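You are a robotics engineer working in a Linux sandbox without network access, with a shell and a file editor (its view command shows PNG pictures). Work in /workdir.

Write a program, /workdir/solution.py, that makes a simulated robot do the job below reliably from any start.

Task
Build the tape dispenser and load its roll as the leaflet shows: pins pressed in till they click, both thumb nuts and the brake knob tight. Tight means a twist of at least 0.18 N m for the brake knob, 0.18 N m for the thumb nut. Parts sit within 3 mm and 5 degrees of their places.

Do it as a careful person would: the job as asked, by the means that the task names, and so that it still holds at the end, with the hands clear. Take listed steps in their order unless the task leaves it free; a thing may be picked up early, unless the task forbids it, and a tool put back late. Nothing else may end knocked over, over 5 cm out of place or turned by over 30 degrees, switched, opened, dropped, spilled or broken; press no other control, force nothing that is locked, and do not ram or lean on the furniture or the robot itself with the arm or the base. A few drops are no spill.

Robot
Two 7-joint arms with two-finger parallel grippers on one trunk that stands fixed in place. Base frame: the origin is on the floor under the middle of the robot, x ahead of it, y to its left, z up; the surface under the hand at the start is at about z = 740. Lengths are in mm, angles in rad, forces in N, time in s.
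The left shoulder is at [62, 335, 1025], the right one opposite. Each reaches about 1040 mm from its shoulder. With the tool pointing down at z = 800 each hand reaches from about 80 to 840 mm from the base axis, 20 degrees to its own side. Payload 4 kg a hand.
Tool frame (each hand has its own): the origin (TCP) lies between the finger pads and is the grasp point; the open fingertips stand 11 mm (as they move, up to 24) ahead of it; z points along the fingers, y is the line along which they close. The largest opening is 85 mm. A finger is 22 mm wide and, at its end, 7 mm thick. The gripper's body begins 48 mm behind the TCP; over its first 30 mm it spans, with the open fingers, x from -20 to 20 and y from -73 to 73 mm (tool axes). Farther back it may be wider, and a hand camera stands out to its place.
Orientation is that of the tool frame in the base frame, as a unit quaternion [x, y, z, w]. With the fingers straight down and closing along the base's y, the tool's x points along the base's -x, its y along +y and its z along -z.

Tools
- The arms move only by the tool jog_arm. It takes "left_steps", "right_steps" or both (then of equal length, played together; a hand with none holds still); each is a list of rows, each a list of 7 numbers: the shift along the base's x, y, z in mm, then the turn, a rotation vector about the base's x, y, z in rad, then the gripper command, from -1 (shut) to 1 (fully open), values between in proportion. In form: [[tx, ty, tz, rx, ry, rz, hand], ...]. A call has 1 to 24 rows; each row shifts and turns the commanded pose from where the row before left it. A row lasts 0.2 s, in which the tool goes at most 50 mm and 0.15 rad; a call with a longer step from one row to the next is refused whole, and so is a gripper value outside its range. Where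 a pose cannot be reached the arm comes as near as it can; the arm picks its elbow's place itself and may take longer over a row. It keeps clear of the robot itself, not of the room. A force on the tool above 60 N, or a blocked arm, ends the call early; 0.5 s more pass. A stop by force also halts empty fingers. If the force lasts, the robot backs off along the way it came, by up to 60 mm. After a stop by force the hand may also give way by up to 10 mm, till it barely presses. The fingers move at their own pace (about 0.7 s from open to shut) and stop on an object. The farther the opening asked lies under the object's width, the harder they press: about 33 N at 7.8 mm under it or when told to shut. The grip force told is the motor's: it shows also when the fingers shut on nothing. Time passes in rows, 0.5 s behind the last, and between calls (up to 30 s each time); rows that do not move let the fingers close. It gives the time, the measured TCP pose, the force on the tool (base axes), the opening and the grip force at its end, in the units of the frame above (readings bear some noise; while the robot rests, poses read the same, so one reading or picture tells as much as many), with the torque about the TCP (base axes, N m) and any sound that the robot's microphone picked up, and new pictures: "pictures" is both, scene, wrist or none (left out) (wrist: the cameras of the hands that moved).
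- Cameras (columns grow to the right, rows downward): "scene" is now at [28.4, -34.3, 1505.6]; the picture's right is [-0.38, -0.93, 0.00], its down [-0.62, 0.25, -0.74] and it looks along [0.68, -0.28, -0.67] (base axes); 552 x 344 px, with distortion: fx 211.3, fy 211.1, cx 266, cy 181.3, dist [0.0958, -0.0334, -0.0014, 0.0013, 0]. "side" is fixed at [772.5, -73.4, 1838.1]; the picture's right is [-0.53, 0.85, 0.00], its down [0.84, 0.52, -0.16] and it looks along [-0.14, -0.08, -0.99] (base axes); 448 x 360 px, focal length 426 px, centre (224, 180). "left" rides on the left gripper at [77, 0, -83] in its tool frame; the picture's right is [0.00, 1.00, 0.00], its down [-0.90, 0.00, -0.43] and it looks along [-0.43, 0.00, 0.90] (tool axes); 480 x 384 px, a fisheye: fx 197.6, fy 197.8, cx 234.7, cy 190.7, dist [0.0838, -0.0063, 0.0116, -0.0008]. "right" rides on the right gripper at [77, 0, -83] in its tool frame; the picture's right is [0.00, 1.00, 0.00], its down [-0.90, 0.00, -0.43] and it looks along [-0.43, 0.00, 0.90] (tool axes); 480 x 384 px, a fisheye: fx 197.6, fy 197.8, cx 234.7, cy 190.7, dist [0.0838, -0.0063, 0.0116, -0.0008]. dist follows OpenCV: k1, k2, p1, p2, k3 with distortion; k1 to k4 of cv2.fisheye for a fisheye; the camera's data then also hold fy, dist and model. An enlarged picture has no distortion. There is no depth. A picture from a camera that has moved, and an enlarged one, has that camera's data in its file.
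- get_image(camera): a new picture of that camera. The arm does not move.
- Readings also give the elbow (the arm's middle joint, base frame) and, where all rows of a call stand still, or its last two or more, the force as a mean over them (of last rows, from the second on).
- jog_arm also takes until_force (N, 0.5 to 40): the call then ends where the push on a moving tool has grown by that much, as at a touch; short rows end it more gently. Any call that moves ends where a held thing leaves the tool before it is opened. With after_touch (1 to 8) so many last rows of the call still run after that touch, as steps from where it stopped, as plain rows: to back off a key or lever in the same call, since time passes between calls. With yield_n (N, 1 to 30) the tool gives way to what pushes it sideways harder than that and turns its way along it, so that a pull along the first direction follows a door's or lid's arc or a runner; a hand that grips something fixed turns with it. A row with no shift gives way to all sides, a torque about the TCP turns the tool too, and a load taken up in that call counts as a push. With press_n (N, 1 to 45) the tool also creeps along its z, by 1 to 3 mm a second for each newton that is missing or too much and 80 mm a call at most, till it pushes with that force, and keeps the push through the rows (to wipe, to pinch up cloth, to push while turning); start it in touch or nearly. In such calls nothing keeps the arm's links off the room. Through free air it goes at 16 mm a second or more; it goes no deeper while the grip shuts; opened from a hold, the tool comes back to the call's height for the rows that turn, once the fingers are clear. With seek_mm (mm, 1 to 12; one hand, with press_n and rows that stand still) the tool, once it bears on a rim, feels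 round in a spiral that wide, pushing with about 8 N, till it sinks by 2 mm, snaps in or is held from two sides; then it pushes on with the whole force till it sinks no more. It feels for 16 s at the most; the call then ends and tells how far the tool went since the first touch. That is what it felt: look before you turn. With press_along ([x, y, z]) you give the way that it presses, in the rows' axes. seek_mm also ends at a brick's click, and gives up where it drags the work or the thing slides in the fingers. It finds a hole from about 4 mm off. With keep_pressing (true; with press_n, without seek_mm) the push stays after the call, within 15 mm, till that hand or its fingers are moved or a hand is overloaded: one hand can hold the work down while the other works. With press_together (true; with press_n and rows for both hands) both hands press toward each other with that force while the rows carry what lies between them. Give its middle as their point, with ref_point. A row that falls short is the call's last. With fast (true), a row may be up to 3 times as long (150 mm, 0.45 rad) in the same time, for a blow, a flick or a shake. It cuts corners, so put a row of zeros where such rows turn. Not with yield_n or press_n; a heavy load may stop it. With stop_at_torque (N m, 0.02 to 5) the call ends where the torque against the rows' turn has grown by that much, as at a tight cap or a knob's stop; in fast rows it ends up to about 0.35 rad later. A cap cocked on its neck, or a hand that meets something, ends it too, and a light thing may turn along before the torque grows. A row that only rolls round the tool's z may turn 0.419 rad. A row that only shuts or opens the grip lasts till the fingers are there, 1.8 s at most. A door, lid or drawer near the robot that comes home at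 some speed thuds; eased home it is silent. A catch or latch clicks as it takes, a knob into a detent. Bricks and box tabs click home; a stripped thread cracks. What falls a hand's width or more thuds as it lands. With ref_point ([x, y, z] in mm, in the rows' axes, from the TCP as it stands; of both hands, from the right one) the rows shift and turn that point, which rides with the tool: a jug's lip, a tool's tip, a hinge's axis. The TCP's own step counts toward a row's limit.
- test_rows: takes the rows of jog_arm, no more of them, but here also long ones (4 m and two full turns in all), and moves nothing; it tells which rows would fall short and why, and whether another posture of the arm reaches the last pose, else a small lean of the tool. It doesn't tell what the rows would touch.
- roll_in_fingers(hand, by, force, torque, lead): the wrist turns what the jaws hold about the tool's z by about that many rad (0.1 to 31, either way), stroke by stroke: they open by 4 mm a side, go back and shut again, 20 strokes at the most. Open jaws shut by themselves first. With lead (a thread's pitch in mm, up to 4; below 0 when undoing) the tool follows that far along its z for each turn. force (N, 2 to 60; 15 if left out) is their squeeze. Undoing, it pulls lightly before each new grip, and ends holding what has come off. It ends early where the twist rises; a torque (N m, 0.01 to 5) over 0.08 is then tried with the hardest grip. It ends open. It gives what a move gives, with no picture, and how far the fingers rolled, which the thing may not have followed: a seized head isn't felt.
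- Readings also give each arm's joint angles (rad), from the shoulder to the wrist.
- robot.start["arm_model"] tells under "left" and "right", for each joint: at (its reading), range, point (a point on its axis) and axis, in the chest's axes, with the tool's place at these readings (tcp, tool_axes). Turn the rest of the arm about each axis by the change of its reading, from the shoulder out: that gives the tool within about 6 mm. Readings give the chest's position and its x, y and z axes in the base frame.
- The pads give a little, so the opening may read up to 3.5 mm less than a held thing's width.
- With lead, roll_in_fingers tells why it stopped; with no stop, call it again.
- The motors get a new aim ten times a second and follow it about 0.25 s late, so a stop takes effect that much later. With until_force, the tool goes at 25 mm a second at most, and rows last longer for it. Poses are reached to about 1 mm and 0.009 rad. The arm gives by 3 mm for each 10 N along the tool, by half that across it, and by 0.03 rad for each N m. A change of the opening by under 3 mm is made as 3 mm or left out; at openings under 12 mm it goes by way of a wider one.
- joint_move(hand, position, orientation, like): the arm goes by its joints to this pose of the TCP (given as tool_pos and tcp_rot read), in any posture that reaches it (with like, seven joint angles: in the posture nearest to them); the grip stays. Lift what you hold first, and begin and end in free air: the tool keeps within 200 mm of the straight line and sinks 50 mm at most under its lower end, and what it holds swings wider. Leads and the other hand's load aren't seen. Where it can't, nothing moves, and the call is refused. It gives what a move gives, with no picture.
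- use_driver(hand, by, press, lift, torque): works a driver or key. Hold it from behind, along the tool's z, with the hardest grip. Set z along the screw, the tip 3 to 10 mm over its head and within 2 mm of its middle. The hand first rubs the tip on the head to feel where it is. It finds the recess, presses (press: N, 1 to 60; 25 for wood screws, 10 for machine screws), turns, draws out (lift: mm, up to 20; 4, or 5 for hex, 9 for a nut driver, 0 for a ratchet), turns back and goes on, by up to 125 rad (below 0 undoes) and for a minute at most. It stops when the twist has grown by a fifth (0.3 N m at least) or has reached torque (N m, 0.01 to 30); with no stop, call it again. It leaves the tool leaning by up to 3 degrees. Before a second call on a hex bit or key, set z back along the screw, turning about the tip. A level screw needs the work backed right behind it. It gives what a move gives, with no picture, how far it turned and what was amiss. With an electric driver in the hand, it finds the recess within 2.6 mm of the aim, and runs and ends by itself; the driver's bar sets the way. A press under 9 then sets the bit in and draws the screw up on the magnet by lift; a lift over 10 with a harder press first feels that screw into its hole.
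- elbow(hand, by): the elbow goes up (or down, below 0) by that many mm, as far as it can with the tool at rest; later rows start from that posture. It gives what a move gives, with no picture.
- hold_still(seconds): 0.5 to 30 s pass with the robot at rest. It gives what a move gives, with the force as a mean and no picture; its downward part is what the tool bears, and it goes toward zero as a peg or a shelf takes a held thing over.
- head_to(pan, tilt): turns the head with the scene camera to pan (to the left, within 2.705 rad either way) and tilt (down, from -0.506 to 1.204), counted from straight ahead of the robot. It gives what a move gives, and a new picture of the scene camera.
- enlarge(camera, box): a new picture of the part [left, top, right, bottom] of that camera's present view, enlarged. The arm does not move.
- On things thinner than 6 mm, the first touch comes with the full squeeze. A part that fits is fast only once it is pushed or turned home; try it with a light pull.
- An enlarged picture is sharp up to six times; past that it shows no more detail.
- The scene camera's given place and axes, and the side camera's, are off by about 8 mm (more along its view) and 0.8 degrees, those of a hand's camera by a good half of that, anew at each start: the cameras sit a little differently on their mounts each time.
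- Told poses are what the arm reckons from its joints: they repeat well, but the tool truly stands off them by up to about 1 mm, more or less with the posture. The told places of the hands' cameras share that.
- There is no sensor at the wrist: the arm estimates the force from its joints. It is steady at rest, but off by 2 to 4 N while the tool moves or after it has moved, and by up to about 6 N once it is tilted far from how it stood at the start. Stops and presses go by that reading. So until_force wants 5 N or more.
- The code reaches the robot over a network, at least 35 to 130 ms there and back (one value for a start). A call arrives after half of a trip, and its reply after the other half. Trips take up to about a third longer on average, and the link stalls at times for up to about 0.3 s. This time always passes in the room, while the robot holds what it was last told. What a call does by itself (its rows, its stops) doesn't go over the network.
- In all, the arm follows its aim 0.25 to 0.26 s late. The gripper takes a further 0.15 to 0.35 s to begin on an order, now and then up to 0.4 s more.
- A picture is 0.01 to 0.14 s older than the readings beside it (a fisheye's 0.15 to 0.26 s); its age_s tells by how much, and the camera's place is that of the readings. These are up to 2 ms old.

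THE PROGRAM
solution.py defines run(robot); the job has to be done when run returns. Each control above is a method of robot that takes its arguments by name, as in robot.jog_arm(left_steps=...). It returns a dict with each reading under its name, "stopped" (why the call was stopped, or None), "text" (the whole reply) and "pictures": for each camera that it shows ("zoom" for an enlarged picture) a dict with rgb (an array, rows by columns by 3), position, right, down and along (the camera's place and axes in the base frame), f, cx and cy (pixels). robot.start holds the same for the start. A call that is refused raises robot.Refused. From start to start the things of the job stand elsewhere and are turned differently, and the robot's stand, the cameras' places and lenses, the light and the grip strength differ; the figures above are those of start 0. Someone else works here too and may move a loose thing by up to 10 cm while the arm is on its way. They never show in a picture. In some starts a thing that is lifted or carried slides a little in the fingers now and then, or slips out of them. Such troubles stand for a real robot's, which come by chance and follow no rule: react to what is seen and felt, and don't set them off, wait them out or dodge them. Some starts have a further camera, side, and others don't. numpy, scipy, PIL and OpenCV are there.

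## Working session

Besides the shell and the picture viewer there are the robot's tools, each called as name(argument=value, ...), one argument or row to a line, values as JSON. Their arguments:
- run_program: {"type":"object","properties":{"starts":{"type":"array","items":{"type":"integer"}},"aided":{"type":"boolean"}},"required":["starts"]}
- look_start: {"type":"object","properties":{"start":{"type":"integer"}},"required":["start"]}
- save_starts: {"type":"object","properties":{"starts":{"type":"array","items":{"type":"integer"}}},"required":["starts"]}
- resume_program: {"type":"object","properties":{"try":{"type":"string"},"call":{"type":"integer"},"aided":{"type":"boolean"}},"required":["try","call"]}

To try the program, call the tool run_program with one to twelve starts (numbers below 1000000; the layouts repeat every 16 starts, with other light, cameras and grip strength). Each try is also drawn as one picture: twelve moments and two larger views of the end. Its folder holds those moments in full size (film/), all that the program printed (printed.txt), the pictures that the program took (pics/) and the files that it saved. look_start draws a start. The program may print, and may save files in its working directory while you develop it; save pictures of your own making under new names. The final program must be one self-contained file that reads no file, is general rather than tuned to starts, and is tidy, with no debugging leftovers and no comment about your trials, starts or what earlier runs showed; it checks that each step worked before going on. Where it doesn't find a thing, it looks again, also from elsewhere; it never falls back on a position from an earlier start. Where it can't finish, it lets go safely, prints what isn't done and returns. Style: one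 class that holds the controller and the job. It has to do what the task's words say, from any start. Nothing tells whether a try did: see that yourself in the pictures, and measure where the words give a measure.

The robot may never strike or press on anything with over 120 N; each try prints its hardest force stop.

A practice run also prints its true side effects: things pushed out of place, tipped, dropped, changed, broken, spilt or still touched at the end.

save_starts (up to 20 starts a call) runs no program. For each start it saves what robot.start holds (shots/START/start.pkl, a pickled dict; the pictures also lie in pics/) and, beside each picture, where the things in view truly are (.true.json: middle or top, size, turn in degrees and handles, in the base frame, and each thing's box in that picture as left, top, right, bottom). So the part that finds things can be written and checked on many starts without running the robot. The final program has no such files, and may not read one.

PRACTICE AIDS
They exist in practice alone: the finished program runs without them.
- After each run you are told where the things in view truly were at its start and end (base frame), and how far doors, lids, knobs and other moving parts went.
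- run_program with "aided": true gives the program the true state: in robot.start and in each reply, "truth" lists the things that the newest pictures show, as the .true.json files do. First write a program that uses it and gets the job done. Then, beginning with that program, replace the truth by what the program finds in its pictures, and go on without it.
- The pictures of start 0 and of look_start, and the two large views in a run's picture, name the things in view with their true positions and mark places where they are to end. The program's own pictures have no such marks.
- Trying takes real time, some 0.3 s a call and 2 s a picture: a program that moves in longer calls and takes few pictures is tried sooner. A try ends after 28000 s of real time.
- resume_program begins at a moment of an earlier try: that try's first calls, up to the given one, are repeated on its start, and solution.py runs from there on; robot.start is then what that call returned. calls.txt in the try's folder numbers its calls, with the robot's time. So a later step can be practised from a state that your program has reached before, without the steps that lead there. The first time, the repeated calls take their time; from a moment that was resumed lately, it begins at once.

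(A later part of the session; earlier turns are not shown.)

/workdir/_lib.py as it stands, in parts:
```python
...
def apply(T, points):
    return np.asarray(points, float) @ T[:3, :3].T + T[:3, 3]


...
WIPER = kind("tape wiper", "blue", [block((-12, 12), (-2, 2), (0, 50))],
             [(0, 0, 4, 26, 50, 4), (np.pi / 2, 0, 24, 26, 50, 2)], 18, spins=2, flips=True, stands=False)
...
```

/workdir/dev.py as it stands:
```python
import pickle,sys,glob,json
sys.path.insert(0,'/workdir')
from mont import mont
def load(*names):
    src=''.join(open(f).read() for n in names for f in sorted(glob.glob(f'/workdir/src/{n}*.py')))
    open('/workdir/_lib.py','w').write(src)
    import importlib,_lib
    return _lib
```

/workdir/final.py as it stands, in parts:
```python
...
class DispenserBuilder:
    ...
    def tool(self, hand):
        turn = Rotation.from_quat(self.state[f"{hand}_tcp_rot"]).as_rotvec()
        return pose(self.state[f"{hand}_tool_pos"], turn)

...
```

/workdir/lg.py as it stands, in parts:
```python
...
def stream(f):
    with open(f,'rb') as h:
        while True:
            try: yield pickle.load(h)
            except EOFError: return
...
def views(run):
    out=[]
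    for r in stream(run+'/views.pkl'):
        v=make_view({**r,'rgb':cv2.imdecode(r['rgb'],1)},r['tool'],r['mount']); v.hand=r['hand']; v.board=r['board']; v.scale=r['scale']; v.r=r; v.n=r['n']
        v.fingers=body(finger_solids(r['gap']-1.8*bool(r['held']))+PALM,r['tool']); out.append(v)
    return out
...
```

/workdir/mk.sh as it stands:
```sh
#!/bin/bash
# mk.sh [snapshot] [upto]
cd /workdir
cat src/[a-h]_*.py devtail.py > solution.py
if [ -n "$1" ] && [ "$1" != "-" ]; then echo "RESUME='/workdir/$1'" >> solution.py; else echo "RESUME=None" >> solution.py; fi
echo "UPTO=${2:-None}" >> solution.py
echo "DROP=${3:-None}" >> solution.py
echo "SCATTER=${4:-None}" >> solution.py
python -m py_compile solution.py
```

```bash
cd /workdir && cat src/a_geom.py src/b_vis.py src/d_arm.py
```

```text
import itertools
import re
from types import SimpleNamespace as Bag

import cv2
import numpy as np
from scipy import ndimage
from scipy.spatial.transform import Rotation

# ----------------------------------------------------------------------------
# Poses: 4 x 4 matrices, mm and rad
# ----------------------------------------------------------------------------

UP = np.array([0.0, 0.0, 1.0])
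deg = np.radians


def pose(at=(0, 0, 0), turn=(0, 0, 0)):
    T = np.eye(4)
    T[:3, :3] = Rotation.from_rotvec(turn).as_matrix()
    T[:3, 3] = at
    return T


def inv(T):
    return np.linalg.inv(T)


def apply(T, points):
    return np.asarray(points, float) @ T[:3, :3].T + T[:3, 3]


def spread(poses, points):
    """The points at each of many poses."""
    return points @ np.swapaxes(poses[..., :3, :3], -1, -2) + poses[..., None, :3, 3]


def shifted(T, by):
    return pose(by) @ T


def nudged(T, step):
    """T shifted by step[:3] and turned by step[3:] about its own origin."""
    N = pose(T[:3, 3] + step[:3], step[3:])
    N[:3, :3] = N[:3, :3] @ T[:3, :3]
    return N


def offset(A, B):
    """The step for which nudged(A, step) is B."""
    turn = Rotation.from_matrix(B[:3, :3] @ A[:3, :3].T).as_rotvec()
    return np.concatenate([B[:3, 3] - A[:3, 3], turn])


def norm(v):
    return np.linalg.norm(v, axis=-1)


def unit(v):
    return v / np.maximum(norm(v), 1e-9)[..., None]


def shortened(v, by):
    return unit(v) * max(norm(v) - by, 0)


def angle(a, b):
    return np.arccos(np.clip(np.sum(unit(a) * unit(b), axis=-1), -1, 1))


def wrap(a):
    return (a + np.pi) % (2 * np.pi) - np.pi


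def pointing_down(heading=0.0, lean=0.0):
    """Tool pose with the camera toward `heading`; lean > 0 lifts the camera."""
    return pose(turn=UP * heading) @ pose(turn=(np.pi, 0, 0)) @ pose(turn=(0, lean, 0))


# ----------------------------------------------------------------------------
# Solids: blocks, turned shapes and the rims of drilled holes
# ----------------------------------------------------------------------------

GRID = 0.125


def block(x, y, z):
    lo, hi = np.sort(np.array([x, y, z], float), axis=1).T
    return Bag(kind="block", mid=(lo + hi) / 2, half=(hi - lo) / 2)


def turned(profile, at=(0, 0)):
    """A solid of revolution; the (radius, z) profile runs counter-clockwise."""
    profile = np.array(profile, float)
    radius, low, high = profile[:, 0].max(), profile[:, 1].min(), profile[:, 1].max()
    origin = np.array([0.0, low - 2])
    inside = np.zeros((int((high - low + 4) / GRID) + 1, int((radius + 2) / GRID) + 1), np.uint8)
    cv2.fillPoly(inside, [np.round((profile - origin) / GRID).astype(np.int32)], 1)
    table = ndimage.distance_transform_edt(1 - inside) - ndimage.distance_transform_edt(inside)
    return Bag(kind="turned", profile=profile, at=np.array(at, float), origin=origin,
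               table=table * GRID, mid=np.array([*at, (low + high) / 2]),
               half=np.array([radius, radius, (high - low) / 2]))


def tube(bore, radius, low, high, bevel=0.8, at=(0, 0)):
    return turned([(bore, low), (radius - bevel, low), (radius, low + bevel),
                   (radius, high - bevel), (radius - bevel, high), (bore, high)], at)


def hole(radius, low, high, at):
    return Bag(kind="hole", radius=radius, ends=(low, high), at=np.array(at, float))


def distance(solids, points):
    """Signed distance of points from a union of solids."""
    best = np.full(points.shape[:-1], np.inf)
    for s in solids:
        if s.kind == "block":
            q = np.abs(points - s.mid) - s.half
            d = norm(np.maximum(q, 0)) + np.minimum(q.max(axis=-1), 0)
        elif s.kind == "turned":
            r = np.hypot(points[..., 0] - s.at[0], points[..., 1] - s.at[1]) / GRID
            z = (points[..., 2] - s.origin[1]) / GRID
            col = np.minimum(r + 0.5, s.table.shape[1] - 1).astype(int)
            row = np.clip(z + 0.5, 0, s.table.shape[0] - 1).astype(int)
            d = s.table[row, col] + GRID * np.maximum(np.hypot(r - col, z - row) - 0.75, 0)
        else:
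            continue
        best = np.minimum(best, d)
    return best


def circle(radius, z, at, step):
    count = int(np.clip(2 * np.pi * radius / step, 12, 72))
    a = (np.arange(count) + 0.5) * 2 * np.pi / count
    out = np.stack([np.cos(a), np.sin(a), 0 * a], axis=1)
    return np.array([*at, z]) + radius * out, out


def line(a, b, step):
    count = max(int(norm(b - a) / step), 1)
    return a + (b - a) * ((np.arange(count) + 0.5) / count)[:, None]


def lattice(x, y, z, step):
    axes = [np.linspace(a, b, int(np.ceil(abs(b - a) / step)) + 1) for a, b in (x, y, z)]
    return np.stack(np.meshgrid(*axes), axis=-1).reshape(-1, 3)


def creases(s, step):
    """Points on the sharp edges of a solid, with the normals of the two faces."""
    if s.kind == "block":
        axes = np.eye(3)
        for k, a, b in itertools.product(range(3), (-1, 1), (-1, 1)):
            n1, n2 = a * axes[k - 1], b * axes[k - 2]
            mid = s.mid + (n1 + n2) * s.half
            yield line(mid - axes[k] * s.half, mid + axes[k] * s.half, step), n1, n2
    elif s.kind == "hole":
        for z, face in zip(s.ends, (-UP, UP)):
            points, out = circle(s.radius, z, s.at, step)
            yield points, face, -out
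    else:
        run = np.roll(s.profile, -1, axis=0) - s.profile
        normals = unit(run[:, ::-1] * (1, -1))
        for i, (r, z) in enumerate(s.profile):
            if r > 0:
                points, out = circle(r, z, s.at, step)
                n1, n2 = (n[0] * out + n[1] * UP for n in (normals[i - 1], normals[i]))
                yield points, n1, n2


def flanks(s, eye, step):
    """The straight outlines of a turned solid, as seen from `eye`."""
    toward = eye[:2] - s.at
    for a, b in zip(s.profile, np.roll(s.profile, -1, axis=0)):
        if b[1] - a[1] < 2 or a[0] == 0:
            continue
        nr, nz = unit(np.array([b[1] - a[1], a[0] - b[0]]))
        cos = (nr * a[0] - nz * (eye[2] - a[1])) / (nr * max(norm(toward), 1e-6))
        if abs(cos) < 1:
            for side in (-1, 1):
                t = np.arctan2(toward[1], toward[0]) + side * np.arccos(cos)
                out = np.array([np.cos(t), np.sin(t), 0])
                p, q = (np.array([*s.at, z]) + r * out for r, z in (a, b))
                yield line(p, q, step), unit(q - p), nr * out + nz * UP


def outline(solids, eye, step):
    """Edge points that face `eye`: places, directions, outward normals, and
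    whether each is a silhouette (rather than a fold between two seen faces)."""
    pieces = []
    for s in solids:
        cache = vars(s).setdefault("edges", {})
        if step not in cache:
            rows = [np.hstack(np.broadcast_arrays(*c)) for c in creases(s, step)]
            cache[step] = np.vstack(rows)
        p, n1, n2 = np.split(cache[step], 3, axis=1)
        ray = unit(eye - p)
        a, b = np.sum(n1 * ray, axis=1), np.sum(n2 * ray, axis=1)
        rim = (np.minimum(a, b) <= 0) | (s.kind == "hole")
        seen = (a if s.kind == "hole" else np.maximum(a, b)) > 0.02
        pieces.append(np.column_stack([p, np.cross(n1, n2), n1 + n2, rim])[seen])
        if s.kind == "turned":
            for points, along, out in flanks(s, eye, step):
                pieces.append(np.hstack([points, np.tile([*along, *out, 1], (len(points), 1))]))
    table = np.vstack(pieces)
    return table[:, :3], unit(table[:, 3:6]), unit(table[:, 6:9]), table[:, 9] > 0


def body(solids, T):
    """Solids at a pose, with a bounding sphere."""
    filled = [s for s in solids if s.kind != "hole"]
    lo = np.min([s.mid - s.half for s in filled], axis=0)
    hi = np.max([s.mid + s.half for s in filled], axis=0)
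    return Bag(solids=solids, T=T, back=inv(T), mid=apply(T, (lo + hi) / 2), reach=norm(hi - lo) / 2)


def clearance(bodies, points, enough=30.0):
    """Distance of each point from the nearest body, up to `enough`."""
    best = np.full(points.shape[:-1], enough)
    for b in bodies:
        near = norm(points - b.mid) < b.reach + enough
        if near.any():
            best[near] = np.minimum(best[near], distance(b.solids, apply(b.back, points[near])))
    return best


def hidden(bodies, points, eye):
    depths = np.cumsum(np.linspace(0.6, 5.0, 42))
    along = points[:, None] + unit(eye - points)[:, None] * depths[:, None]
    return clearance(bodies, along, 1.0).min(axis=1) < -0.25


# ----------------------------------------------------------------------------
# Pictures: projecting, finding edges, fitting solids to them
# ----------------------------------------------------------------------------


def make_view(picture, tool, mount):
    """An enlarged (so undistorted) picture, taken at a tool pose."""
    rgb = np.asarray(picture["rgb"], np.float32)
    soft = cv2.GaussianBlur(np.log(rgb + 20), (0, 0), 0.9)
    return Bag(rgb=rgb, soft=soft, f=picture["f"], centre=np.array([picture["cx"], picture["cy"]]) - 0.5,
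               size=np.array(rgb.shape[1::-1]), tool=tool, T=tool @ mount, maps={})


def project(view, points):
    p = apply(inv(view.T), points)
    return view.centre + view.f * p[..., :2] / np.maximum(p[..., 2:], 1.0)


def sight_lines(view, pixels):
    flat = (np.asarray(pixels, float) - view.centre) / view.f
    return unit(np.concatenate([flat, np.ones_like(flat[..., :1])], axis=-1) @ view.T[:3, :3].T)


def on_level(view, pixels, z):
    ray, eye = sight_lines(view, pixels), view.T[:3, 3]
    return eye + ray * ((z - eye[2]) / np.minimum(ray[..., 2], -1e-3))[..., None]


def within(view, pixels, margin=3):
    return np.all((pixels >= margin) & (pixels <= view.size - 1 - margin), axis=-1)


def sample(image, pixels):
    grid = np.asarray(pixels, np.float32)
    return cv2.remap(image, grid[..., 0], grid[..., 1], cv2.INTER_LINEAR, borderMode=cv2.BORDER_REPLICATE)


def ramp(x, low, high):
    return np.clip((x - low) / (high - low), 0, 1)


def grown(mask, by):
    return cv2.dilate(mask, cv2.getStructuringElement(cv2.MORPH_ELLIPSE, (2 * int(by + 0.5) + 1,) * 2))


def likeness(view, colour):
    """How well each pixel has a colour, judged against the kit board's grey."""
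    if colour not in view.maps:
        level = np.log(cv2.GaussianBlur(view.rgb, (0, 0), 0.8) + 8) - np.log(view.board + 8)
        red, green, blue = np.moveaxis(level.astype(np.float32), -1, 0)
        warm, yellow = red - green, green - blue
        grey = 1 - ramp(np.maximum(np.abs(warm - 0.03), np.abs(yellow)), 0.13, 0.22)
        not_orange = ramp(0.24 + 0.2 * np.minimum(yellow, 1) - warm, 0, 0.06)

        def lighter(size):
            """Than the surroundings, `size` mm across."""
            coarse = np.clip(128 + 64 * blue[::2, ::2], 0, 255).astype(np.uint8)
            around = cv2.medianBlur(coarse, int(np.clip(size * view.scale / 2, 3, 250)) | 1)
            return blue - (cv2.resize(around, blue.shape[::-1]) - 128.0) / 64

        def glossy():
            """Steel mirrors what is round it, so it shows as a band of sharp changes."""
            change = norm(np.concatenate(np.gradient(view.soft, axis=(0, 1)), axis=-1))
            band = grown(ramp(change, 0.012 + 0.08 / view.scale, 0.025 + 0.16 / view.scale), 1.8 * view.scale)
            return 1 - grown(1 - band, 1.8 * view.scale + 1.5)

        view.maps[colour] = {
            "orange": lambda: ramp(warm, 0.13, 0.25) * ramp(yellow, 0.12, 0.25),
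            "brass": lambda: np.maximum(ramp(yellow, 0.16, 0.36) * ramp(warm, -0.15, -0.05),
                                        0.7 * ramp(lighter(50), 0.2, 0.4) * ramp(green, 0.25, 0.45)) * not_orange,
            "red": lambda: ramp(warm - np.abs(yellow), 0.2, 0.45),
            "green": lambda: ramp(-warm, 0.08, 0.18) * ramp(yellow, -0.03, 0.08),
            "blue": lambda: ramp(-yellow, 0.13, 0.28) * ramp(-warm, 0.04, 0.13),
            "black": lambda: ramp(-red, 0.2, 0.42) * grey,
            "white": lambda: ramp(np.minimum(lighter(70), blue), 0.1, 0.3) * grey * ramp(blue - red, -0.24, -0.1),
            "steel": glossy,
        }[colour]().astype(np.float32)
    return view.maps[colour]


def seen_edges(view, solids, T, others, step):
    """The edges of a thing that should show in a view; `outer` marks its outline."""
    eye = view.T[:3, 3]
    own, along, out, rim = outline(solids, apply(inv(T), eye), step)
    points = apply(T, own)
    pixels = project(view, points)
    keep = within(view, pixels)
    keep[keep] = ~hidden([body(solids, T), *others], points[keep], eye)
    own, along, out, rim, pixels = (a[keep] for a in (own, along, out, rim, pixels))
    normal = unit((project(view, apply(T, own + 0.1 * along)) - pixels)[:, ::-1] * (1, -1))
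    outward = project(view, apply(T, own + 0.1 * out)) - pixels
    normal *= np.where(np.sum(normal * outward, axis=1) < 0, -1, 1)[:, None]
    scale = view.f / norm(body(solids, T).mid - eye)
    farthest = (project(view, points) @ normal.T).max(axis=0, initial=-np.inf)
    outer = rim & (np.sum(pixels * normal, axis=1) > farthest - 0.7 * scale)
    return Bag(view=view, own=own, pixels=pixels, normal=normal, rim=rim, outer=outer, scale=scale)


def match_edges(e, span, image=None):
    """Looks up to `span` pixels across each edge for the step in the picture."""
    image = e.view.soft if image is None else image
    across = np.arange(-np.ceil(span) - 2, np.ceil(span) + 3)
    sideways = np.array([-1.5, 0, 1.5])[:, None, None, None] * (e.normal[:, ::-1] * (1, -1))[:, None]
    grid = e.pixels[:, None] + across[:, None] * e.normal[:, None]
    colours = np.mean([sample(image, grid + s) for s in sideways], axis=0)
    slope = norm(colours[:, 2:] - colours[:, :-2]) / 2
    left, mid, right = slope[:, :-2], slope[:, 1:-1], slope[:, 2:]
    strength = mid / (mid + 0.05)
    rating = np.where((mid >= left) & (mid > right), strength, 0) * np.exp(-0.7 * (across[2:-2] / span) ** 2)
    rows, best = np.arange(len(rating)), rating.argmax(axis=1)
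    l, m, r = left[rows, best], mid[rows, best], right[rows, best]
    shift = across[2:-2][best] + np.clip((l - r) / np.minimum(2 * (l + r - 2 * m), -1e-6), -0.5, 0.5)
    e.found = e.pixels + shift[:, None] * e.normal
    e.shift = shift
    e.strength = np.where(rating[rows, best] > 0, np.clip((m - 0.012) / 0.04, 0, 1), 0)
    return e


def misses(e, T):
    return np.sum((project(e.view, apply(T, e.own)) - e.found) * e.normal, axis=1)


def robust_solve(residuals, weights, prior, start, width):
    """Gauss-Newton with Cauchy weights; `prior` gives further, plain residuals."""
    x = np.array(start, float)
    probes = 1e-4 * np.eye(len(x))
    for _ in range(3):
        r, p = residuals(x), prior(x)
        J = np.stack([residuals(x + d) - r for d in probes], axis=1) / 1e-4
        P = np.stack([prior(x + d) - p for d in probes], axis=1) / 1e-4
        step = np.zeros(len(x))
        for _ in range(3):
            w = weights / (1 + ((r + J @ step) / width) ** 2) / width ** 2
            step = -np.linalg.solve(J.T @ (J * w[:, None]) + P.T @ P, J.T @ (w * r) + P.T @ p)
        x += step
        if np.abs(J @ step).max() < 0.3:
            break
    return x


# ----------------------------------------------------------------------------
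# The arm and its hand
# ----------------------------------------------------------------------------

HANDS = ("right", "left")
OPEN = 85.0
CAMERA_MOUNT = pose((77, 0, -83), (0, deg(-25.5), 0)) @ pose(turn=UP * np.pi / 2)
PALM = [block((-19, 19), (-68, 68), (-100, -46))]


def fingertip(gap):
    """How far the fingertips stand ahead of the TCP at an opening."""
    return np.sqrt(57.5 ** 2 - (gap / 2 - 5.7) ** 2) - 33


def finger_solids(gap):
    tip, g = fingertip(gap), gap / 2
    return [solid for s in (-1, 1) for solid in (
        block((-11, 11), (s * g, s * (g + 6.5)), (tip - 37.5, tip)),
        block((-9, 9), (s * (g + 6.5), s * (g + 13.5)), (tip - 37.5, tip - 6)),
        block((-19, 19), (s * (g + 1), s * (g + 15)), (tip - 52, tip - 37.5)),
        block((-14, 14), (s * (g + 15), s * (g + 32)), (tip - 58, tip - 39)))]


def pad_points(gap):
    """Points on the ends of the fingers, whose corners are rounded."""
    tip, g = fingertip(gap), gap / 2
    return np.vstack([points for s in (-1, 1) for points in (
        lattice((-8.5, 8.5), (s * g, s * (g + 6.5)), (tip, tip), 6.5),
        lattice((-11, 11), (s * g, s * (g + 6.5)), (tip - 2.5, tip - 2.5), 22),
        lattice((-11, 11), (s * g, s * (g + 6.5)), (tip - 10, tip - 18), 22),
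        lattice((-9, 9), (s * (g + 13.5),) * 2, (tip - 6, tip - 16), 10))])


def hull_points(gap):
    """Points on the rest of the hand: linkage, palm, cameras and wrist."""
    tip, g = fingertip(gap), gap / 2
    wrist = [circle(r, z, (0, 0), 25)[0] for r, z in ((38, -102), (38, -135), (40, -170), (42, -215), (48, -270),
                                                      (52, -310))]
    sides = [points for s in (-1, 1) for points in (
        lattice((-11, 11), (s * g, s * (g + 13.5)), (tip - 27, tip - 27), 11),
        lattice((-19, 19), (s * (g + 1), s * (g + 15)), (tip - 38, tip - 38), 14),
        lattice((-14, 14), (s * (g + 31),) * 2, (tip - 40, tip - 55), 15),
        lattice((-14, 14), (s * 68,) * 2, (-65, -90), 28))]
    return np.vstack([*wrist, *sides, lattice((-16, 16), (-30, 30), (-48, -48), 10),
                      lattice((-20, 20), (-42, 42), (-75, -75), 28),
                      lattice((58, 98), (-18, 18), (-80, -118), 20),
                      lattice((78, 78), (-46, 46), (-140, -170), 31)])


def arm_lengths(model, chest):
    points = np.array(model["point"], float)
    side = -np.sign(model["axis"][0][2])
    return Bag(shoulder=np.array([*points[0, :2], points[1, 2]]) + chest, side=side,
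               upper=norm(points[3] - points[1]), fore=norm(points[5] - points[3]),
               tool=norm(np.array(model["tcp"]) - points[5]), limits=np.array(model["range"])[:, 1])


def posture(arm, T):
    """Joint angles, elbow up, for tool poses, and the room that is left to the
    nearest limit (rad; below 0 where a pose is out of reach)."""
    wrist = T[..., :3, 3] - arm.tool * T[..., :3, 2] - arm.shoulder
    span, flat = norm(wrist), norm(wrist[..., :2])
    bearing = np.arctan2(wrist[..., 1], wrist[..., 0])
    bend = np.arccos(np.clip((span ** 2 - arm.upper ** 2 - arm.fore ** 2) / (2 * arm.upper * arm.fore), -1, 1))
    lift = np.arctan2(flat, wrist[..., 2]) - np.arctan2(arm.fore * np.sin(bend), arm.upper + arm.fore * np.cos(bend))
    cb, sb, cf, sf = np.cos(bearing), np.sin(bearing), np.cos(lift + bend), np.sin(lift + bend)
    forearm = np.stack([np.stack(row, axis=-1) for row in (
        (cb * cf, sb * cf, -sf), (-sb, cb, 0 * cb), (cb * sf, sb * sf, cf))], axis=-2)
    M = forearm @ T[..., :3, :3] * (-1, -1, 1)
    sign = np.where(M[..., 0, 2] >= 0, 1, -1)
    swing = np.arctan2(sign * M[..., 1, 2], sign * M[..., 0, 2])
    pitch = sign * np.arccos(np.clip(M[..., 2, 2], -1, 1))
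    roll = np.arctan2(sign * M[..., 2, 1], -sign * M[..., 2, 0])
    joints = np.stack([-arm.side * bearing, lift, 0 * lift, bend,
                       arm.side * swing, pitch, arm.side * roll], axis=-1)
    room = (arm.limits - np.abs(joints) - (0.3, 0.1, 0, 0.08, 0, 0.08, 0.4)).min(axis=-1)
    stretch, before_trunk = arm.upper + arm.fore - 9 - span, wrist[..., 0] - 100
    return joints, np.min([room, arm.limits[6] - 0.4 - np.abs(wrap(swing + roll)),
                           stretch / 60, before_trunk / 150], axis=0)


def swing_and_heading(arm, T):
    """A tool's turn as a lean from straight down and a heading; the heading is
    unwrapped round the way that the arm points, as the wrist has to turn."""
    z = T[:3, 2]
    swing = unit(np.cross(-UP, z)) * angle(-UP, z)
    x = Rotation.from_rotvec(-swing).apply(T[:3, 0])
    wrist = T[:3, 3] - arm.tool * z - arm.shoulder
    bearing = np.arctan2(wrist[1], wrist[0])
    return np.array([*swing, bearing + wrap(np.arctan2(x[1], x[0]) - bearing)])


def between(arm, A, B, shift, turn):
    """Poses after A up to B, in steps no longer than `shift` and `turn`."""
    a, b = (np.concatenate([T[:3, 3], swing_and_heading(arm, T)]) for T in (A, B))
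    if norm(offset(A, B)[3:]) < 0.2:
        b[6] = a[6] + wrap(b[6] - a[6])
    count = int(max(norm(b[:3] - a[:3]) / shift, (norm(b[3:6] - a[3:6]) + abs(b[6] - a[6])) / turn)) + 1
    return [pose(v[:3], v[3:6]) @ pointing_down(v[6]) for v in np.linspace(a, b, count + 1)[1:]]


def pulled_in(arm, T):
    """T, brought nearer to the shoulder if it lies beyond the arm's stretch."""
    wrist = T[:3, 3] - arm.tool * T[:3, 2] - arm.shoulder
    most = np.sqrt(max((arm.upper + arm.fore - 14) ** 2 - wrist[2] ** 2, 0))
    excess = max(norm(wrist[:2]) - most, 0)
    return shifted(T, np.append(-excess * unit(wrist[:2]), 0))
```

```bash
cd /workdir && cp final_A.py solution.py && cp -r src src_027 && ls runs 2>/dev/null | tail -3; ls -d */ | head -40; cat rep.py | head -40; cat t_show.py
```

```text
027_start41
027_start44
027_start47
__pycache__/
pics/
runs/
shots/
src/
src_014/
src_015/
src_024/
src_027/
start0/
import sys,glob,re
# rep.py RUN : one line per step with the unusual things
for d in sorted(glob.glob(f'runs/{sys.argv[1]}_start*'),key=lambda d:int(d.split('start')[1])):
    L=open(d+'/notes.txt').read().split('\n'); print('#####',d,open(d+'/printed.txt').read().strip().split('\n')[-1][:150], [l for l in L if l.startswith('==')][-1:] )
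    step=''
    for l in L:
        nums=[float(x) for x in re.findall(r'-?\d+\.?\d*(?:e-?\d+)?',l)]
        show=False
        if l.startswith('=='): step=' '.join(l.split()[2:5]); continue
        t=l.strip()
        if t.startswith('!') or 'Traceback' in t or 'Error' in t or t.startswith('File'): show=True
        elif t.startswith('['): show=not('heard: snap' in t and 'stopped' not in t) and not ('roll_in_fingers' in t and ('stopped' not in t or 'rose to the torque' in t) and 'heard' not in t) and 'changed by as much' not in t
        elif t.startswith('in hand'): show=max(map(abs,nums[:3]))>2 or max(map(abs,nums[3:6]))>2.5 or nums[6]<0.62
        elif t.startswith('hover'): show=nums[-1]<0.62
        elif t.startswith('stored'): show=nums[-1]<0.6
        elif t.startswith('inspected'): show=len(nums)<5 or nums[3]<0.58 or max(map(abs,nums[:3]))>20
        elif t.startswith('plate'): show=nums[-1]<0.55 or max(map(abs,nums[:3]))>1.6
        elif t.startswith('pin tip'): show=max(map(abs,nums))>1.6
        elif t.startswith('sits'): show=nums[-1]<0.68 or nums[2]>1.2
        elif t.startswith('move'): show='False' in t
        if show: print('  ',step,'|',t[:230])
from lg import *
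out=[]
for a in sys.argv[2:]:
    s,ns=a.split(':'); V=views(f'runs/{sys.argv[1]}_start{s}'); 
    for n in map(int,ns.split(',')):
        v=min(V,key=lambda v:abs(v.n-n)); out.append(draw(v,step=3.5))
mont(out,'pics/a.png',4)
```

run_program(
  starts=[112],
)

```text
start 112: the program ran to its end; ended at 1460 s after 532 calls; force stops 0; side effects: none; picture: runs/028_start112/film.png
truly, at the start (base frame, mm): brake washer middle [780.0, -345.0, 762.0], turned -90.0 degrees; roll hub middle [522.0, -160.0, 774.0], turned 92.0 degrees; new tape roll middle [604.0, -517.0, 776.0], turned 60.0 degrees; brake collar middle [809.0, -449.0, 758.0], turned -43.0 degrees; pressure roller middle [747.0, -216.0, 774.0], turned -94.0 degrees; guide roller middle [618.0, -10.0, 774.0], turned -161.0 degrees; tape wiper middle [560.0, 185.0, 777.0], turned -90.0 degrees; hand grip middle [640.0, 221.0, 778.0], turned -113.0 degrees; cheek plate middle [770.0, 239.0, 762.0], turned 174.0 degrees; brake knob middle [688.0, -329.0, 761.0], turned -105.0 degrees; axle pin middle [560.0, 55.0, 785.0], turned -90.0 degrees; thumb nut middle [730.0, -480.0, 759.0], turned -165.0 degrees; axle pin middle [560.0, 115.0, 785.0], turned -90.0 degrees; thumb nut middle [750.0, -420.0, 759.0], turned -112.0 degrees; side plate middle [650.0, -145.0, 790.0], turned -90.0 degrees; tape dispenser kit board middle [670.0, -145.0, 756.0], turned -90.0 degrees
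truly, at the end (base frame, mm): brake washer middle [650.0, -197.0, 760.0], turned -74.0 degrees; roll hub middle [649.0, -197.0, 784.0], turned 91.0 degrees; new tape roll middle [650.0, -197.0, 789.0], turned 105.0 degrees; brake collar middle [650.0, -197.0, 812.0], turned -14.0 degrees; pressure roller middle [613.0, -67.0, 786.0], turned -64.0 degrees; guide roller middle [612.0, -115.0, 786.0], turned -177.0 degrees; tape wiper middle [649.0, -46.0, 783.0], turned -90.0 degrees; hand grip middle [687.0, -92.0, 784.0], turned -90.0 degrees; cheek plate middle [649.0, -87.0, 820.0], turned -90.0 degrees; brake knob middle [650.0, -197.0, 827.0], turned -111.0 degrees; axle pin middle [612.0, -115.0, 787.0], turned -106.0 degrees; thumb nut middle [686.0, -119.0, 822.0], turned -150.0 degrees; axle pin middle [613.0, -67.0, 787.0], turned -91.0 degrees; thumb nut middle [687.0, -65.0, 822.0], turned -92.0 degrees
The dispenser is built and loaded.
```

```bash
cd /workdir && cat lg.py && awk '/== .*wiper/,/== .*cheek/' runs/027_start44/notes.txt | cut -c1-220 | head -120
```

```text
from dev import *
load('a','b','c','d','e')
from _lib import *
np.set_printoptions(precision=2,suppress=True,linewidth=200)
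KINDS={k.name:k for k,_,_ in STEPS}
def stream(f):
    with open(f,'rb') as h:
        while True:
            try: yield pickle.load(h)
            except EOFError: return
def rundir(s): return sorted(glob.glob(f'runs/*{s}'))[-1] if not str(s).isdigit() else sorted(glob.glob(f'runs/*_start{s}'))[-1]
def toolof(r,h): return pose(r[h+'_tool_pos'],Rotation.from_quat(r[h+'_tcp_rot']).as_rotvec())
def views(run):
    out=[]
    for r in stream(run+'/views.pkl'):
        v=make_view({**r,'rgb':cv2.imdecode(r['rgb'],1)},r['tool'],r['mount']); v.hand=r['hand']; v.board=r['board']; v.scale=r['scale']; v.r=r; v.n=r['n']
        v.fingers=body(finger_solids(r['gap']-1.8*bool(r['held']))+PALM,r['tool']); out.append(v)
    return out
def scene(v):
    r=v.r; it=[(NEST,r['kit']),(SIDE_PLATE,r['plate'])]+[(h,r['kit']) for h in HOLDERS]
    for i,(n,T) in enumerate(r['parts']):
        if r['held'] and r['held'][0]==i: T=v.tool@r['held'][1]
        if T is not None: it.append((KINDS[n].solids,T))
    return it
def draw(v,it=None,s=1,step=2.5):
    it=scene(v) if it is None else it; B=[body(*x) for x in it]+[v.fingers]
    im=cv2.resize((255*(v.rgb/255)**.75).astype(np.uint8),None,fx=s,fy=s,interpolation=cv2.INTER_CUBIC)
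    for sol,T in it:
        e=seen_edges(v,sol,T,B,step)
        for p in e.pixels: cv2.circle(im,tuple(np.round(((p+.5)*s-.5)*16).astype(int)),11,(0,255,0),-1,cv2.LINE_AA,4)
    cv2.putText(im,str(v.n),(4,18),0,.6,(255,255,0),2)
    return im
if __name__=='__main__':
    V=views(rundir(sys.argv[1])); a,b=map(int,sys.argv[2:4]); V=[v for v in V if a<=v.n<=b]
    mont([draw(v) for v in V],'pics/a.png',4)
== step 5 tape wiper call 376 t=744.4 cpu=222 mem=277
stored tape wiper [ 0.61  0.01 -0.08  0.   -0.    0.  ] 0.78
  move left True 0.03 0.0 [ 0.    0.   56.38] 0.27
  hover [-0.04  0.03  0.02 -0.   -0.   -0.  ] 0.97
   glide 25.96 [-0.17 -0.35 -0.45  7.68  0.93  5.76] [-0.5, 0.4, 1.2]
   glide 19.96 [ 0.31 -0.16  0.35 -2.3   0.96 -6.26] [-0.6, 0.8, 0.6]
   glide 3 [-0.14  0.4  -0.29 -2.3   0.95 -4.26] [0.6, -0.3, 0.1]
   glide 0 [-0.25  0.09  0.41 -2.3   0.95 -4.26] [0.0, -1.0, 0.7]
  shut 4.1 4 [-0.25 -0.   -0.41 -0.   -0.    0.  ]
  ! FIXTURE DROP 10 16 [ 2.5  98.25 82.95] 392
  !! it left the fingers 393
  sits [ 0.08  0.38 -1.27  0.02 -0.03  0.12] 0.31
stored tape wiper [ 0.74  0.05  0.01 -0.    0.   -0.  ] 0.21
inspected tape wiper [0.38 0.23 0.32] 0.93 90.0
  move left True 5.93 37.5 [ 0.   21.53 59.49] 52.5
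  hover [ 0.04 -0.6  -0.04  0.    0.   -0.  ] 0.92
   glide 12.92 [-0.45 -0.25 -0.32 -1.85  2.09  4.51] [-0.3, 2.1, 0.2]
   glide 6.92 [-0.32  0.5  -0.05 -2.49  2.74  2.62] [-1.3, 1.1, -0.9]
   glide 3 [ 0.3   0.11  0.15 -1.85  2.09  4.51] [-0.3, 1.4, -2.2]
   glide 0 [ 0.91  2.08  1.49  0.02 -6.13  3.82] [-1.4, 4.9, 2.6]
  shut 24.0 24 [-2.07 -0.   -1.03  0.   -0.    0.  ]
  in hand [-1.85 -0.97  1.39  0.53 -1.76 -0.39] 0.97
  plate [-0.31  0.71  0.18 -0.02 -0.    0.15] 0.48
   glide 10 [-0.09  0.26 -0.27  1.27  3.6  -0.36] [-1.6, -0.2, -1.0]
   glide 6 [ 0.31 -0.04 -0.17  1.27  3.6  -0.36] [-1.2, 0.5, 0.4]
   glide 2 [-0.78 -0.13  0.06 -0.07  4.95 -0.8 ] [-0.6, 0.2, -0.4]
  lowered [ 0.1  -0.42  0.02 -0.18  0.1  -0.07] [-2.9, 1.5, 9.0]
  in hand [ 0.15 -0.1  -0.06  0.12  0.32 -0.16] 0.98
  [440] jog_arm t=875.8 the left tool went since the first touch: [-0.5, -1.0, -1.0]
   glide 0 [  0.61   0.02  -3.71   0.51   0.6  -16.57] [-1.1, 0.3, -1.7]
  in hand [ 0.6  -0.45 -2.04  0.26  0.77 -0.24] 0.97
  plate [-0.04 -0.97  0.3  -0.01 -0.01  0.05] 0.56
   glide 10 [-0.35  0.49  0.16  1.45  4.75 -2.61] [-1.5, -1.1, 0.8]
   glide 6 [-0.46  0.58 -0.07  2.78  3.4  -2.15] [-1.4, -0.8, -1.0]
   glide 2 [-0.06  0.08  0.13  2.78  3.4  -2.15] [-1.3, -0.7, -1.2]
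  lowered [ 0.43  0.   -0.18 -0.1   0.09 -0.18] [-3.7, 0.7, 8.2]
  in hand [ 0.21 -0.04 -0.23  0.07  0.41 -0.12] 0.98
  [452] jog_arm t=907.1 the left tool went since the first touch: [-1.5, 2.0, -14.6] | stopped in row 2 (left hand): it sank and bears again, or is held from two sides; the commanded pose is now the measured one
  lowered [-0.07  3.02 -2.91  1.17  0.02  0.81] [-1.6, -0.3, 0.2]
  in hand [-2.6   0.54 -0.31 -0.23  0.36  0.03] 0.92
  sits [ 0.01  0.13 -1.28  0.05  0.03  0.  ] 0.88
== step 6 cheek plate call 459 t=914.0 cpu=249 mem=277
```

```bash
cd /workdir && cat > t_w.py <<'E'
from lg import *
for s,a,b in ((44,405,460),(41,410,500)):
    run=f'runs/027_start{s}'
    V=[v for v in views(run) if a<=v.n<=b]
    L=[r for r in stream(run+'/log.pkl')]
    print(s,type(L[0]), (L[0].keys() if isinstance(L[0],dict) else [type(x) for x in L[0]]))
    for v in V:
        r=v.r
        if r['held']:
            T=v.tool@r['held'][1]
            print(v.n,'est mid',apply(T,WIPER.mid),'axis',T[:3,2],'plate',r['plate'][:3,3], [k for k in r if 'tru' in k])
E
OMP_NUM_THREADS=1 python t_w.py; cat mk.sh; sed -n 1,80p dev_tail.py 2>/dev/null; ls *.py
```

```text
44 <class 'tuple'> [<class 'str'>, <class 'dict'>, <class 'dict'>]
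432 est mid [599.55 103.71 807.97] axis [-0.  0.  1.] plate [600.6    4.58 751.22] []
433 est mid [598.86 102.18 807.98] axis [0.01 0.03 1.  ] plate [600.6    4.58 751.22] []
439 est mid [600.74 103.96 794.44] axis [0. 0. 1.] plate [600.55   5.29 751.44] []
444 est mid [600.79 104.23 807.67] axis [-0. -0.  1.] plate [600.55   5.29 751.44] []
445 est mid [600.48 105.57 808.96] axis [ 0.   -0.02  1.  ] plate [600.55   5.29 751.44] []
451 est mid [601.11 103.28 794.55] axis [0. 0. 1.] plate [600.59   4.32 751.76] []
455 est mid [600.48 105.84 779.81] axis [ 0.   -0.02  1.  ] plate [600.59   4.32 751.76] []
41 <class 'tuple'> [<class 'str'>, <class 'dict'>, <class 'dict'>]
436 est mid [599.67  53.54 809.5 ] axis [ 0. -0.  1.] plate [600.21 -44.94 752.51] []
437 est mid [599.58  53.28 809.61] axis [0.   0.01 1.  ] plate [600.21 -44.94 752.51] []
444 est mid [600.43  53.53 782.47] axis [-0.    0.01  1.  ] plate [600.54 -44.57 752.56] []
#!/bin/bash
# mk.sh [snapshot] [upto]
cd /workdir
cat src/[a-h]_*.py devtail.py > solution.py
if [ -n "$1" ] && [ "$1" != "-" ]; then echo "RESUME='/workdir/$1'" >> solution.py; else echo "RESUME=None" >> solution.py; fi
echo "UPTO=${2:-None}" >> solution.py
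echo "DROP=${3:-None}" >> solution.py
echo "SCATTER=${4:-None}" >> solution.py
python -m py_compile solution.py
_lib.py
base.py
c1.py
c2.py
c3.py
c4.py
c5.py
c6.py
collect_tail.py
dev.py
devtail.py
exp1.py
final.py
final_A.py
final_B.py
kin.py
l1.py
lg.py
m1.py
m2.py
m3.py
m4.py
m5.py
m6.py
m7.py
mkfinal.py
mkres.py
mont.py
rep.py
solution.py
sub.py
t_col.py
t_fin.py
t_hold.py
t_ins.py
t_pin.py
t_pin2.py
t_pin3.py
t_pin4.py
t_pl.py
t_plan.py
t_plan2.py
t_reach.py
t_route.py
t_sca.py
t_show.py
t_slip.py
t_sur.py
t_top.py
t_w.py
tt.py
util_run.py
vw.py
```

```bash
cd /workdir && cat devtail.py mkres.py; cat > t_w.py <<'E'
from lg import *
for s,a,b in ((44,405,460),(41,410,500)):
    run=f'runs/027_start{s}'
    L=[r for r in stream(run+'/log.pkl')]
    for i,(c,arg,rep) in enumerate(L):
        if a<=i+1<=b and 'truth' in rep:
            t=[t for t in rep['truth'] if 'wiper' in str(t.get('name',''))]
            if t and c=='enlarge': print(s,i+1,c,t[0], [ (u['middle']) for u in rep['truth'] if 'side plate' in u['name']])
E
OMP_NUM_THREADS=1 python t_w.py | cut -c1-260
```

```text
# ---- dev ----
import resource, pickle, os, time as _time
np.set_printoptions(precision=2,suppress=True,linewidth=200)
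LOG=open('notes.txt','w')
def say(*a): print(*[round(float(x),2) if isinstance(x,(float,np.floating)) else x for x in a],file=LOG,flush=True)
class Recorder:
    def __init__(s,robot,n=0):
        s._r=robot; s.start=robot.start; s.Refused=robot.Refused; s.n=n; s.f=open('log.pkl','wb'); s._dump('start',{},robot.start)
    def _dump(s,name,k,r):
        r=dict(r)
        r.pop('pictures',None)
        pickle.dump((name,k,r),s.f); s.f.flush()
    def __getattr__(s,name):
        def f(**k):
            try: r=getattr(s._r,name)(**k)
            except s.Refused as e:
                say('  ! refused',name,e); s._dump(name,k,{'refused':str(e)}); raise
            s.n+=1; s._dump(name,k,r)
            ex=[l for l in r['text'].split('\n') if not l.startswith(('left_','right_','chest','head pan','time:')) and 'joints allow' not in l and 'of its own' not in l]
            if ex and name!='enlarge': say(f'  [{s.n}] {name} t={r.get("time")}',' | '.join(ex)[:420])
            return r
        return f
KINDS={k.name:k for k,_,_ in STEPS}
class Dev(DispenserBuilder):
    def note(s,*a): say(*a)
    def keep(s,view):
        rec=dict(n=s.robot.n,rgb=cv2.imencode('.png',view.rgb.astype(np.uint8))[1],f=view.f,cx=view.centre[0]+.5,cy=view.centre[1]+.5,tool=view.tool,hand=view.hand,
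            mount=s.mount[view.hand],gap=s.gap(view.hand),board=view.board,scale=view.scale,kit=s.kit,plate=s.plate,
            parts=[(p.kind.name,p.T if p.seat is None else s.plate@p.seat) for p in s.parts],held=s.held and ([p is s.held.part for p in s.parts].index(True),s.held.T,s.held.width))
        with open('views.pkl','ab') as f: pickle.dump(rec,f)
    def snapshot(s,part):
        i=[p is part for p in s.parts].index(True)
        say(f'== step {i} {part.kind.name} call {s.robot.n} t={s.state["time"]} cpu={_time.process_time():.0f} mem={resource.getrusage(0).ru_maxrss//1024}')
        d={k:v for k,v in vars(s).items() if k not in('robot','parts','install','prepare')}; d['state']={k:v for k,v in s.state.items() if k!='pictures'}
        d['parts']=[{**vars(p),'kind':p.kind.name} for p in s.parts]; d['n']=s.robot.n
        pickle.dump(d,open(f'snap{i}.pkl','wb'))
    def travel(s,hand,goal):
        if DROP and s.held:
            i=[p is s.held.part for p in s.parts].index(True)
            if i not in DROPPED:
                DROPPED.add(i)
                if RNG.random()<DROP.get(i,DROP['other']):
                    c=s.route(hand,goal); P=[s.tool(hand)]
                    for B in c: P+=between(s.arm[hand],P[-1],B,30.,.12)+[B]
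                    S=[offset(a,b) for a,b in zip(P,P[1:])]+[STILL]*3
                    j=len(S)-3 if RNG.random()<.1 else int(RNG.integers(len(S)-3)); g=2*min(s.held.width+14,85)/85-1
                    rows=[[*map(float,x),-1. if k<j else g] for k,x in enumerate(S[:j+3])]+[[0.]*6+[g]]*2
                    for k in range(len(rows)%24 or 24,len(rows)+1,24):
                        r=s.call('jog_arm',pictures='none',**{hand+'_steps':rows[max(k-24,0):k]})
                        if r['stopped']: break
                    say('  ! FIXTURE DROP',j,len(S)-3,apply(inv(s.kit),s.held_pose()[:3,3]),s.robot.n)
                    s.set_opening(hand,0); s.check_hold()
        super().travel(hand,goal)
    def scatter(s):
        spots_=[]
        for i in SCATTER:
            p=s.parts[i]
            try:
                if p.T is None: s.look_for(p)
                m=None
                for h in sorted(HANDS,key=lambda h:norm(s.arm[h].shoulder-p.T[:3,3])):
                    s.inspect(p,h); g=grasps(p.kind)
                    m=best_move(s.arm[h],p.kind,p.T,p.T[None],np.zeros(1),2*g.leans**2,60,s.world(p),[]); m.hand=h
                    if np.isfinite(m.cost): break
                s.pick(p,m); sd=s.arm[h].side
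                for _ in range(3000):
                    xy=np.array((RNG.uniform(-350,-200),sd*RNG.uniform(-150,520),0) if RNG.random()<.75 else (RNG.uniform(-170,150),sd*RNG.uniform(480,550),0))
                    if any(norm(xy-q)<115 for q in spots_) or xy[1]>440 and xy[0]<-280: continue
                    at=apply(s.kit,xy); bearing=np.arctan2(*(at-s.arm[h].shoulder)[1::-1])
                    T=pose(at)@pointing_down(bearing+RNG.uniform(-1,1),RNG.choice([0,RNG.uniform(0,1.1)]))
                    T=shifted(T,at-apply(T@s.held.T,p.kind.mid))
                    low=np.vstack([apply(T@s.held.T,p.kind.skin),apply(T,pad_points(60)),apply(T,hull_points(60))])[:,2].min()
                    T=shifted(T,UP*(s.kit[2,3]-12+6-low))
                    if posture(s.arm[h],T)[1]>.15 and posture(s.arm[h],shifted(T,UP*100))[1]>.1 and s.room(h,[T],s.world())[0]>4: break
                spots_.append(xy); s.travel(h,T); say('  ! SCATTER',i,p.kind.name,xy,s.robot.n)
                s.release(); s.lose(p,at,at); p.trail=[]
            except Setback as why: say('  !! scatter',i,why); s.recover()
        say('== scattered',s.robot.n)
ATTEMPTS=8; DROPPED=set(); RNG=np.random.default_rng()
def run(robot):
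    global RESUME,UPTO
    open('/workdir/mk.sh').read()
    try:
        if RESUME and RESUME.endswith('auto'):
            RESUME,UPTO=min(pickle.load(open('/workdir/resume.pkl','rb')),key=lambda e:abs(e[0]-robot.start['time'])+norm(np.array(e[1])-robot.start['left_tool_pos']))[2:]
        if RESUME:
            d=pickle.load(open(RESUME,'rb')); b=Dev.__new__(Dev); n=d.pop('n'); vars(b).update(d); b.robot=Recorder(robot,n)
            b.parts=[Bag(**{'trail':[],'tried':[],**p,'kind':KINDS[p['kind']]}) for p in d['parts']]
            if robot.start['time']>b.state['time']+1:
                b.state.update(robot.start); h=min(HANDS,key=lambda h:b.gap(h))
                if h!=b.active: b.reckoning[b.active]=b.kit,b.plate; b.kit,b.plate=b.reckoning[h]; b.active=h
                p=[p for p in b.parts if not p.done][0]; b.lose(p,p.T[:3,3],b.tool(h)[:3,3]); b.opening[h]=0; b.draw_back(h,40)
            b.prepare=lambda:None
        else: b=Dev(Recorder(robot))
        if SCATTER and not RESUME:
            prep=b.prepare; b.prepare=lambda:(prep(),b.scatter())
            inst3=b.install
            def goon3(p):
                if not b.held and not inst3(p): i=[q is p for q in b.parts].index(True); say('  !!! STEP FAILED',i); print('STEP FAILED',i); return i>8
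                return True
            b.install=goon3
        if UPTO is not None:
            inst=b.install
            b.install=lambda p: inst(p) if [q is p for q in b.parts].index(True)<UPTO else False
        if DROP:
            inst2=b.install; bad=[]
            def goon(p):
                i=[q is p for q in b.parts].index(True)
                if bad and (i<9 or bad[-1]>=9) or b.held: return True
                if not inst2(p): bad.append(i); say('  !!! STEP FAILED',i); print('STEP FAILED',i); p.T=None if p.seat is None else p.T; p.mistaken=[]
                return True
            b.install=goon
        b.build()
    except Exception:
        import traceback; say(traceback.format_exc()); print(traceback.format_exc()[-700:])
from lg import *
out=[]
for a in sys.argv[1:]:
    run,step,n=a.split(':'); d='/workdir/runs/'+run
    L=[r for _,_,r in stream(d+'/log.pkl') if 'refused' not in r]; r=L[int(n)]
    out.append((r['time'],r['left_tool_pos'],f'{d}/snap{step}.pkl',int(step)+1)); print(out[-1],r['left_finger_gap'],r['right_finger_gap'])
pickle.dump(out,open('resume.pkl','wb'))Traceback (most recent call last):
  File "/workdir/t_w.py", line 8, in <module>
    if t and c=='enlarge': print(s,i+1,c,t[0], [ (u['middle']) for u in rep['truth'] if 'side plate' in u['name']])
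                                                  ~^^^^^^^^^^
KeyError: 'middle'
```

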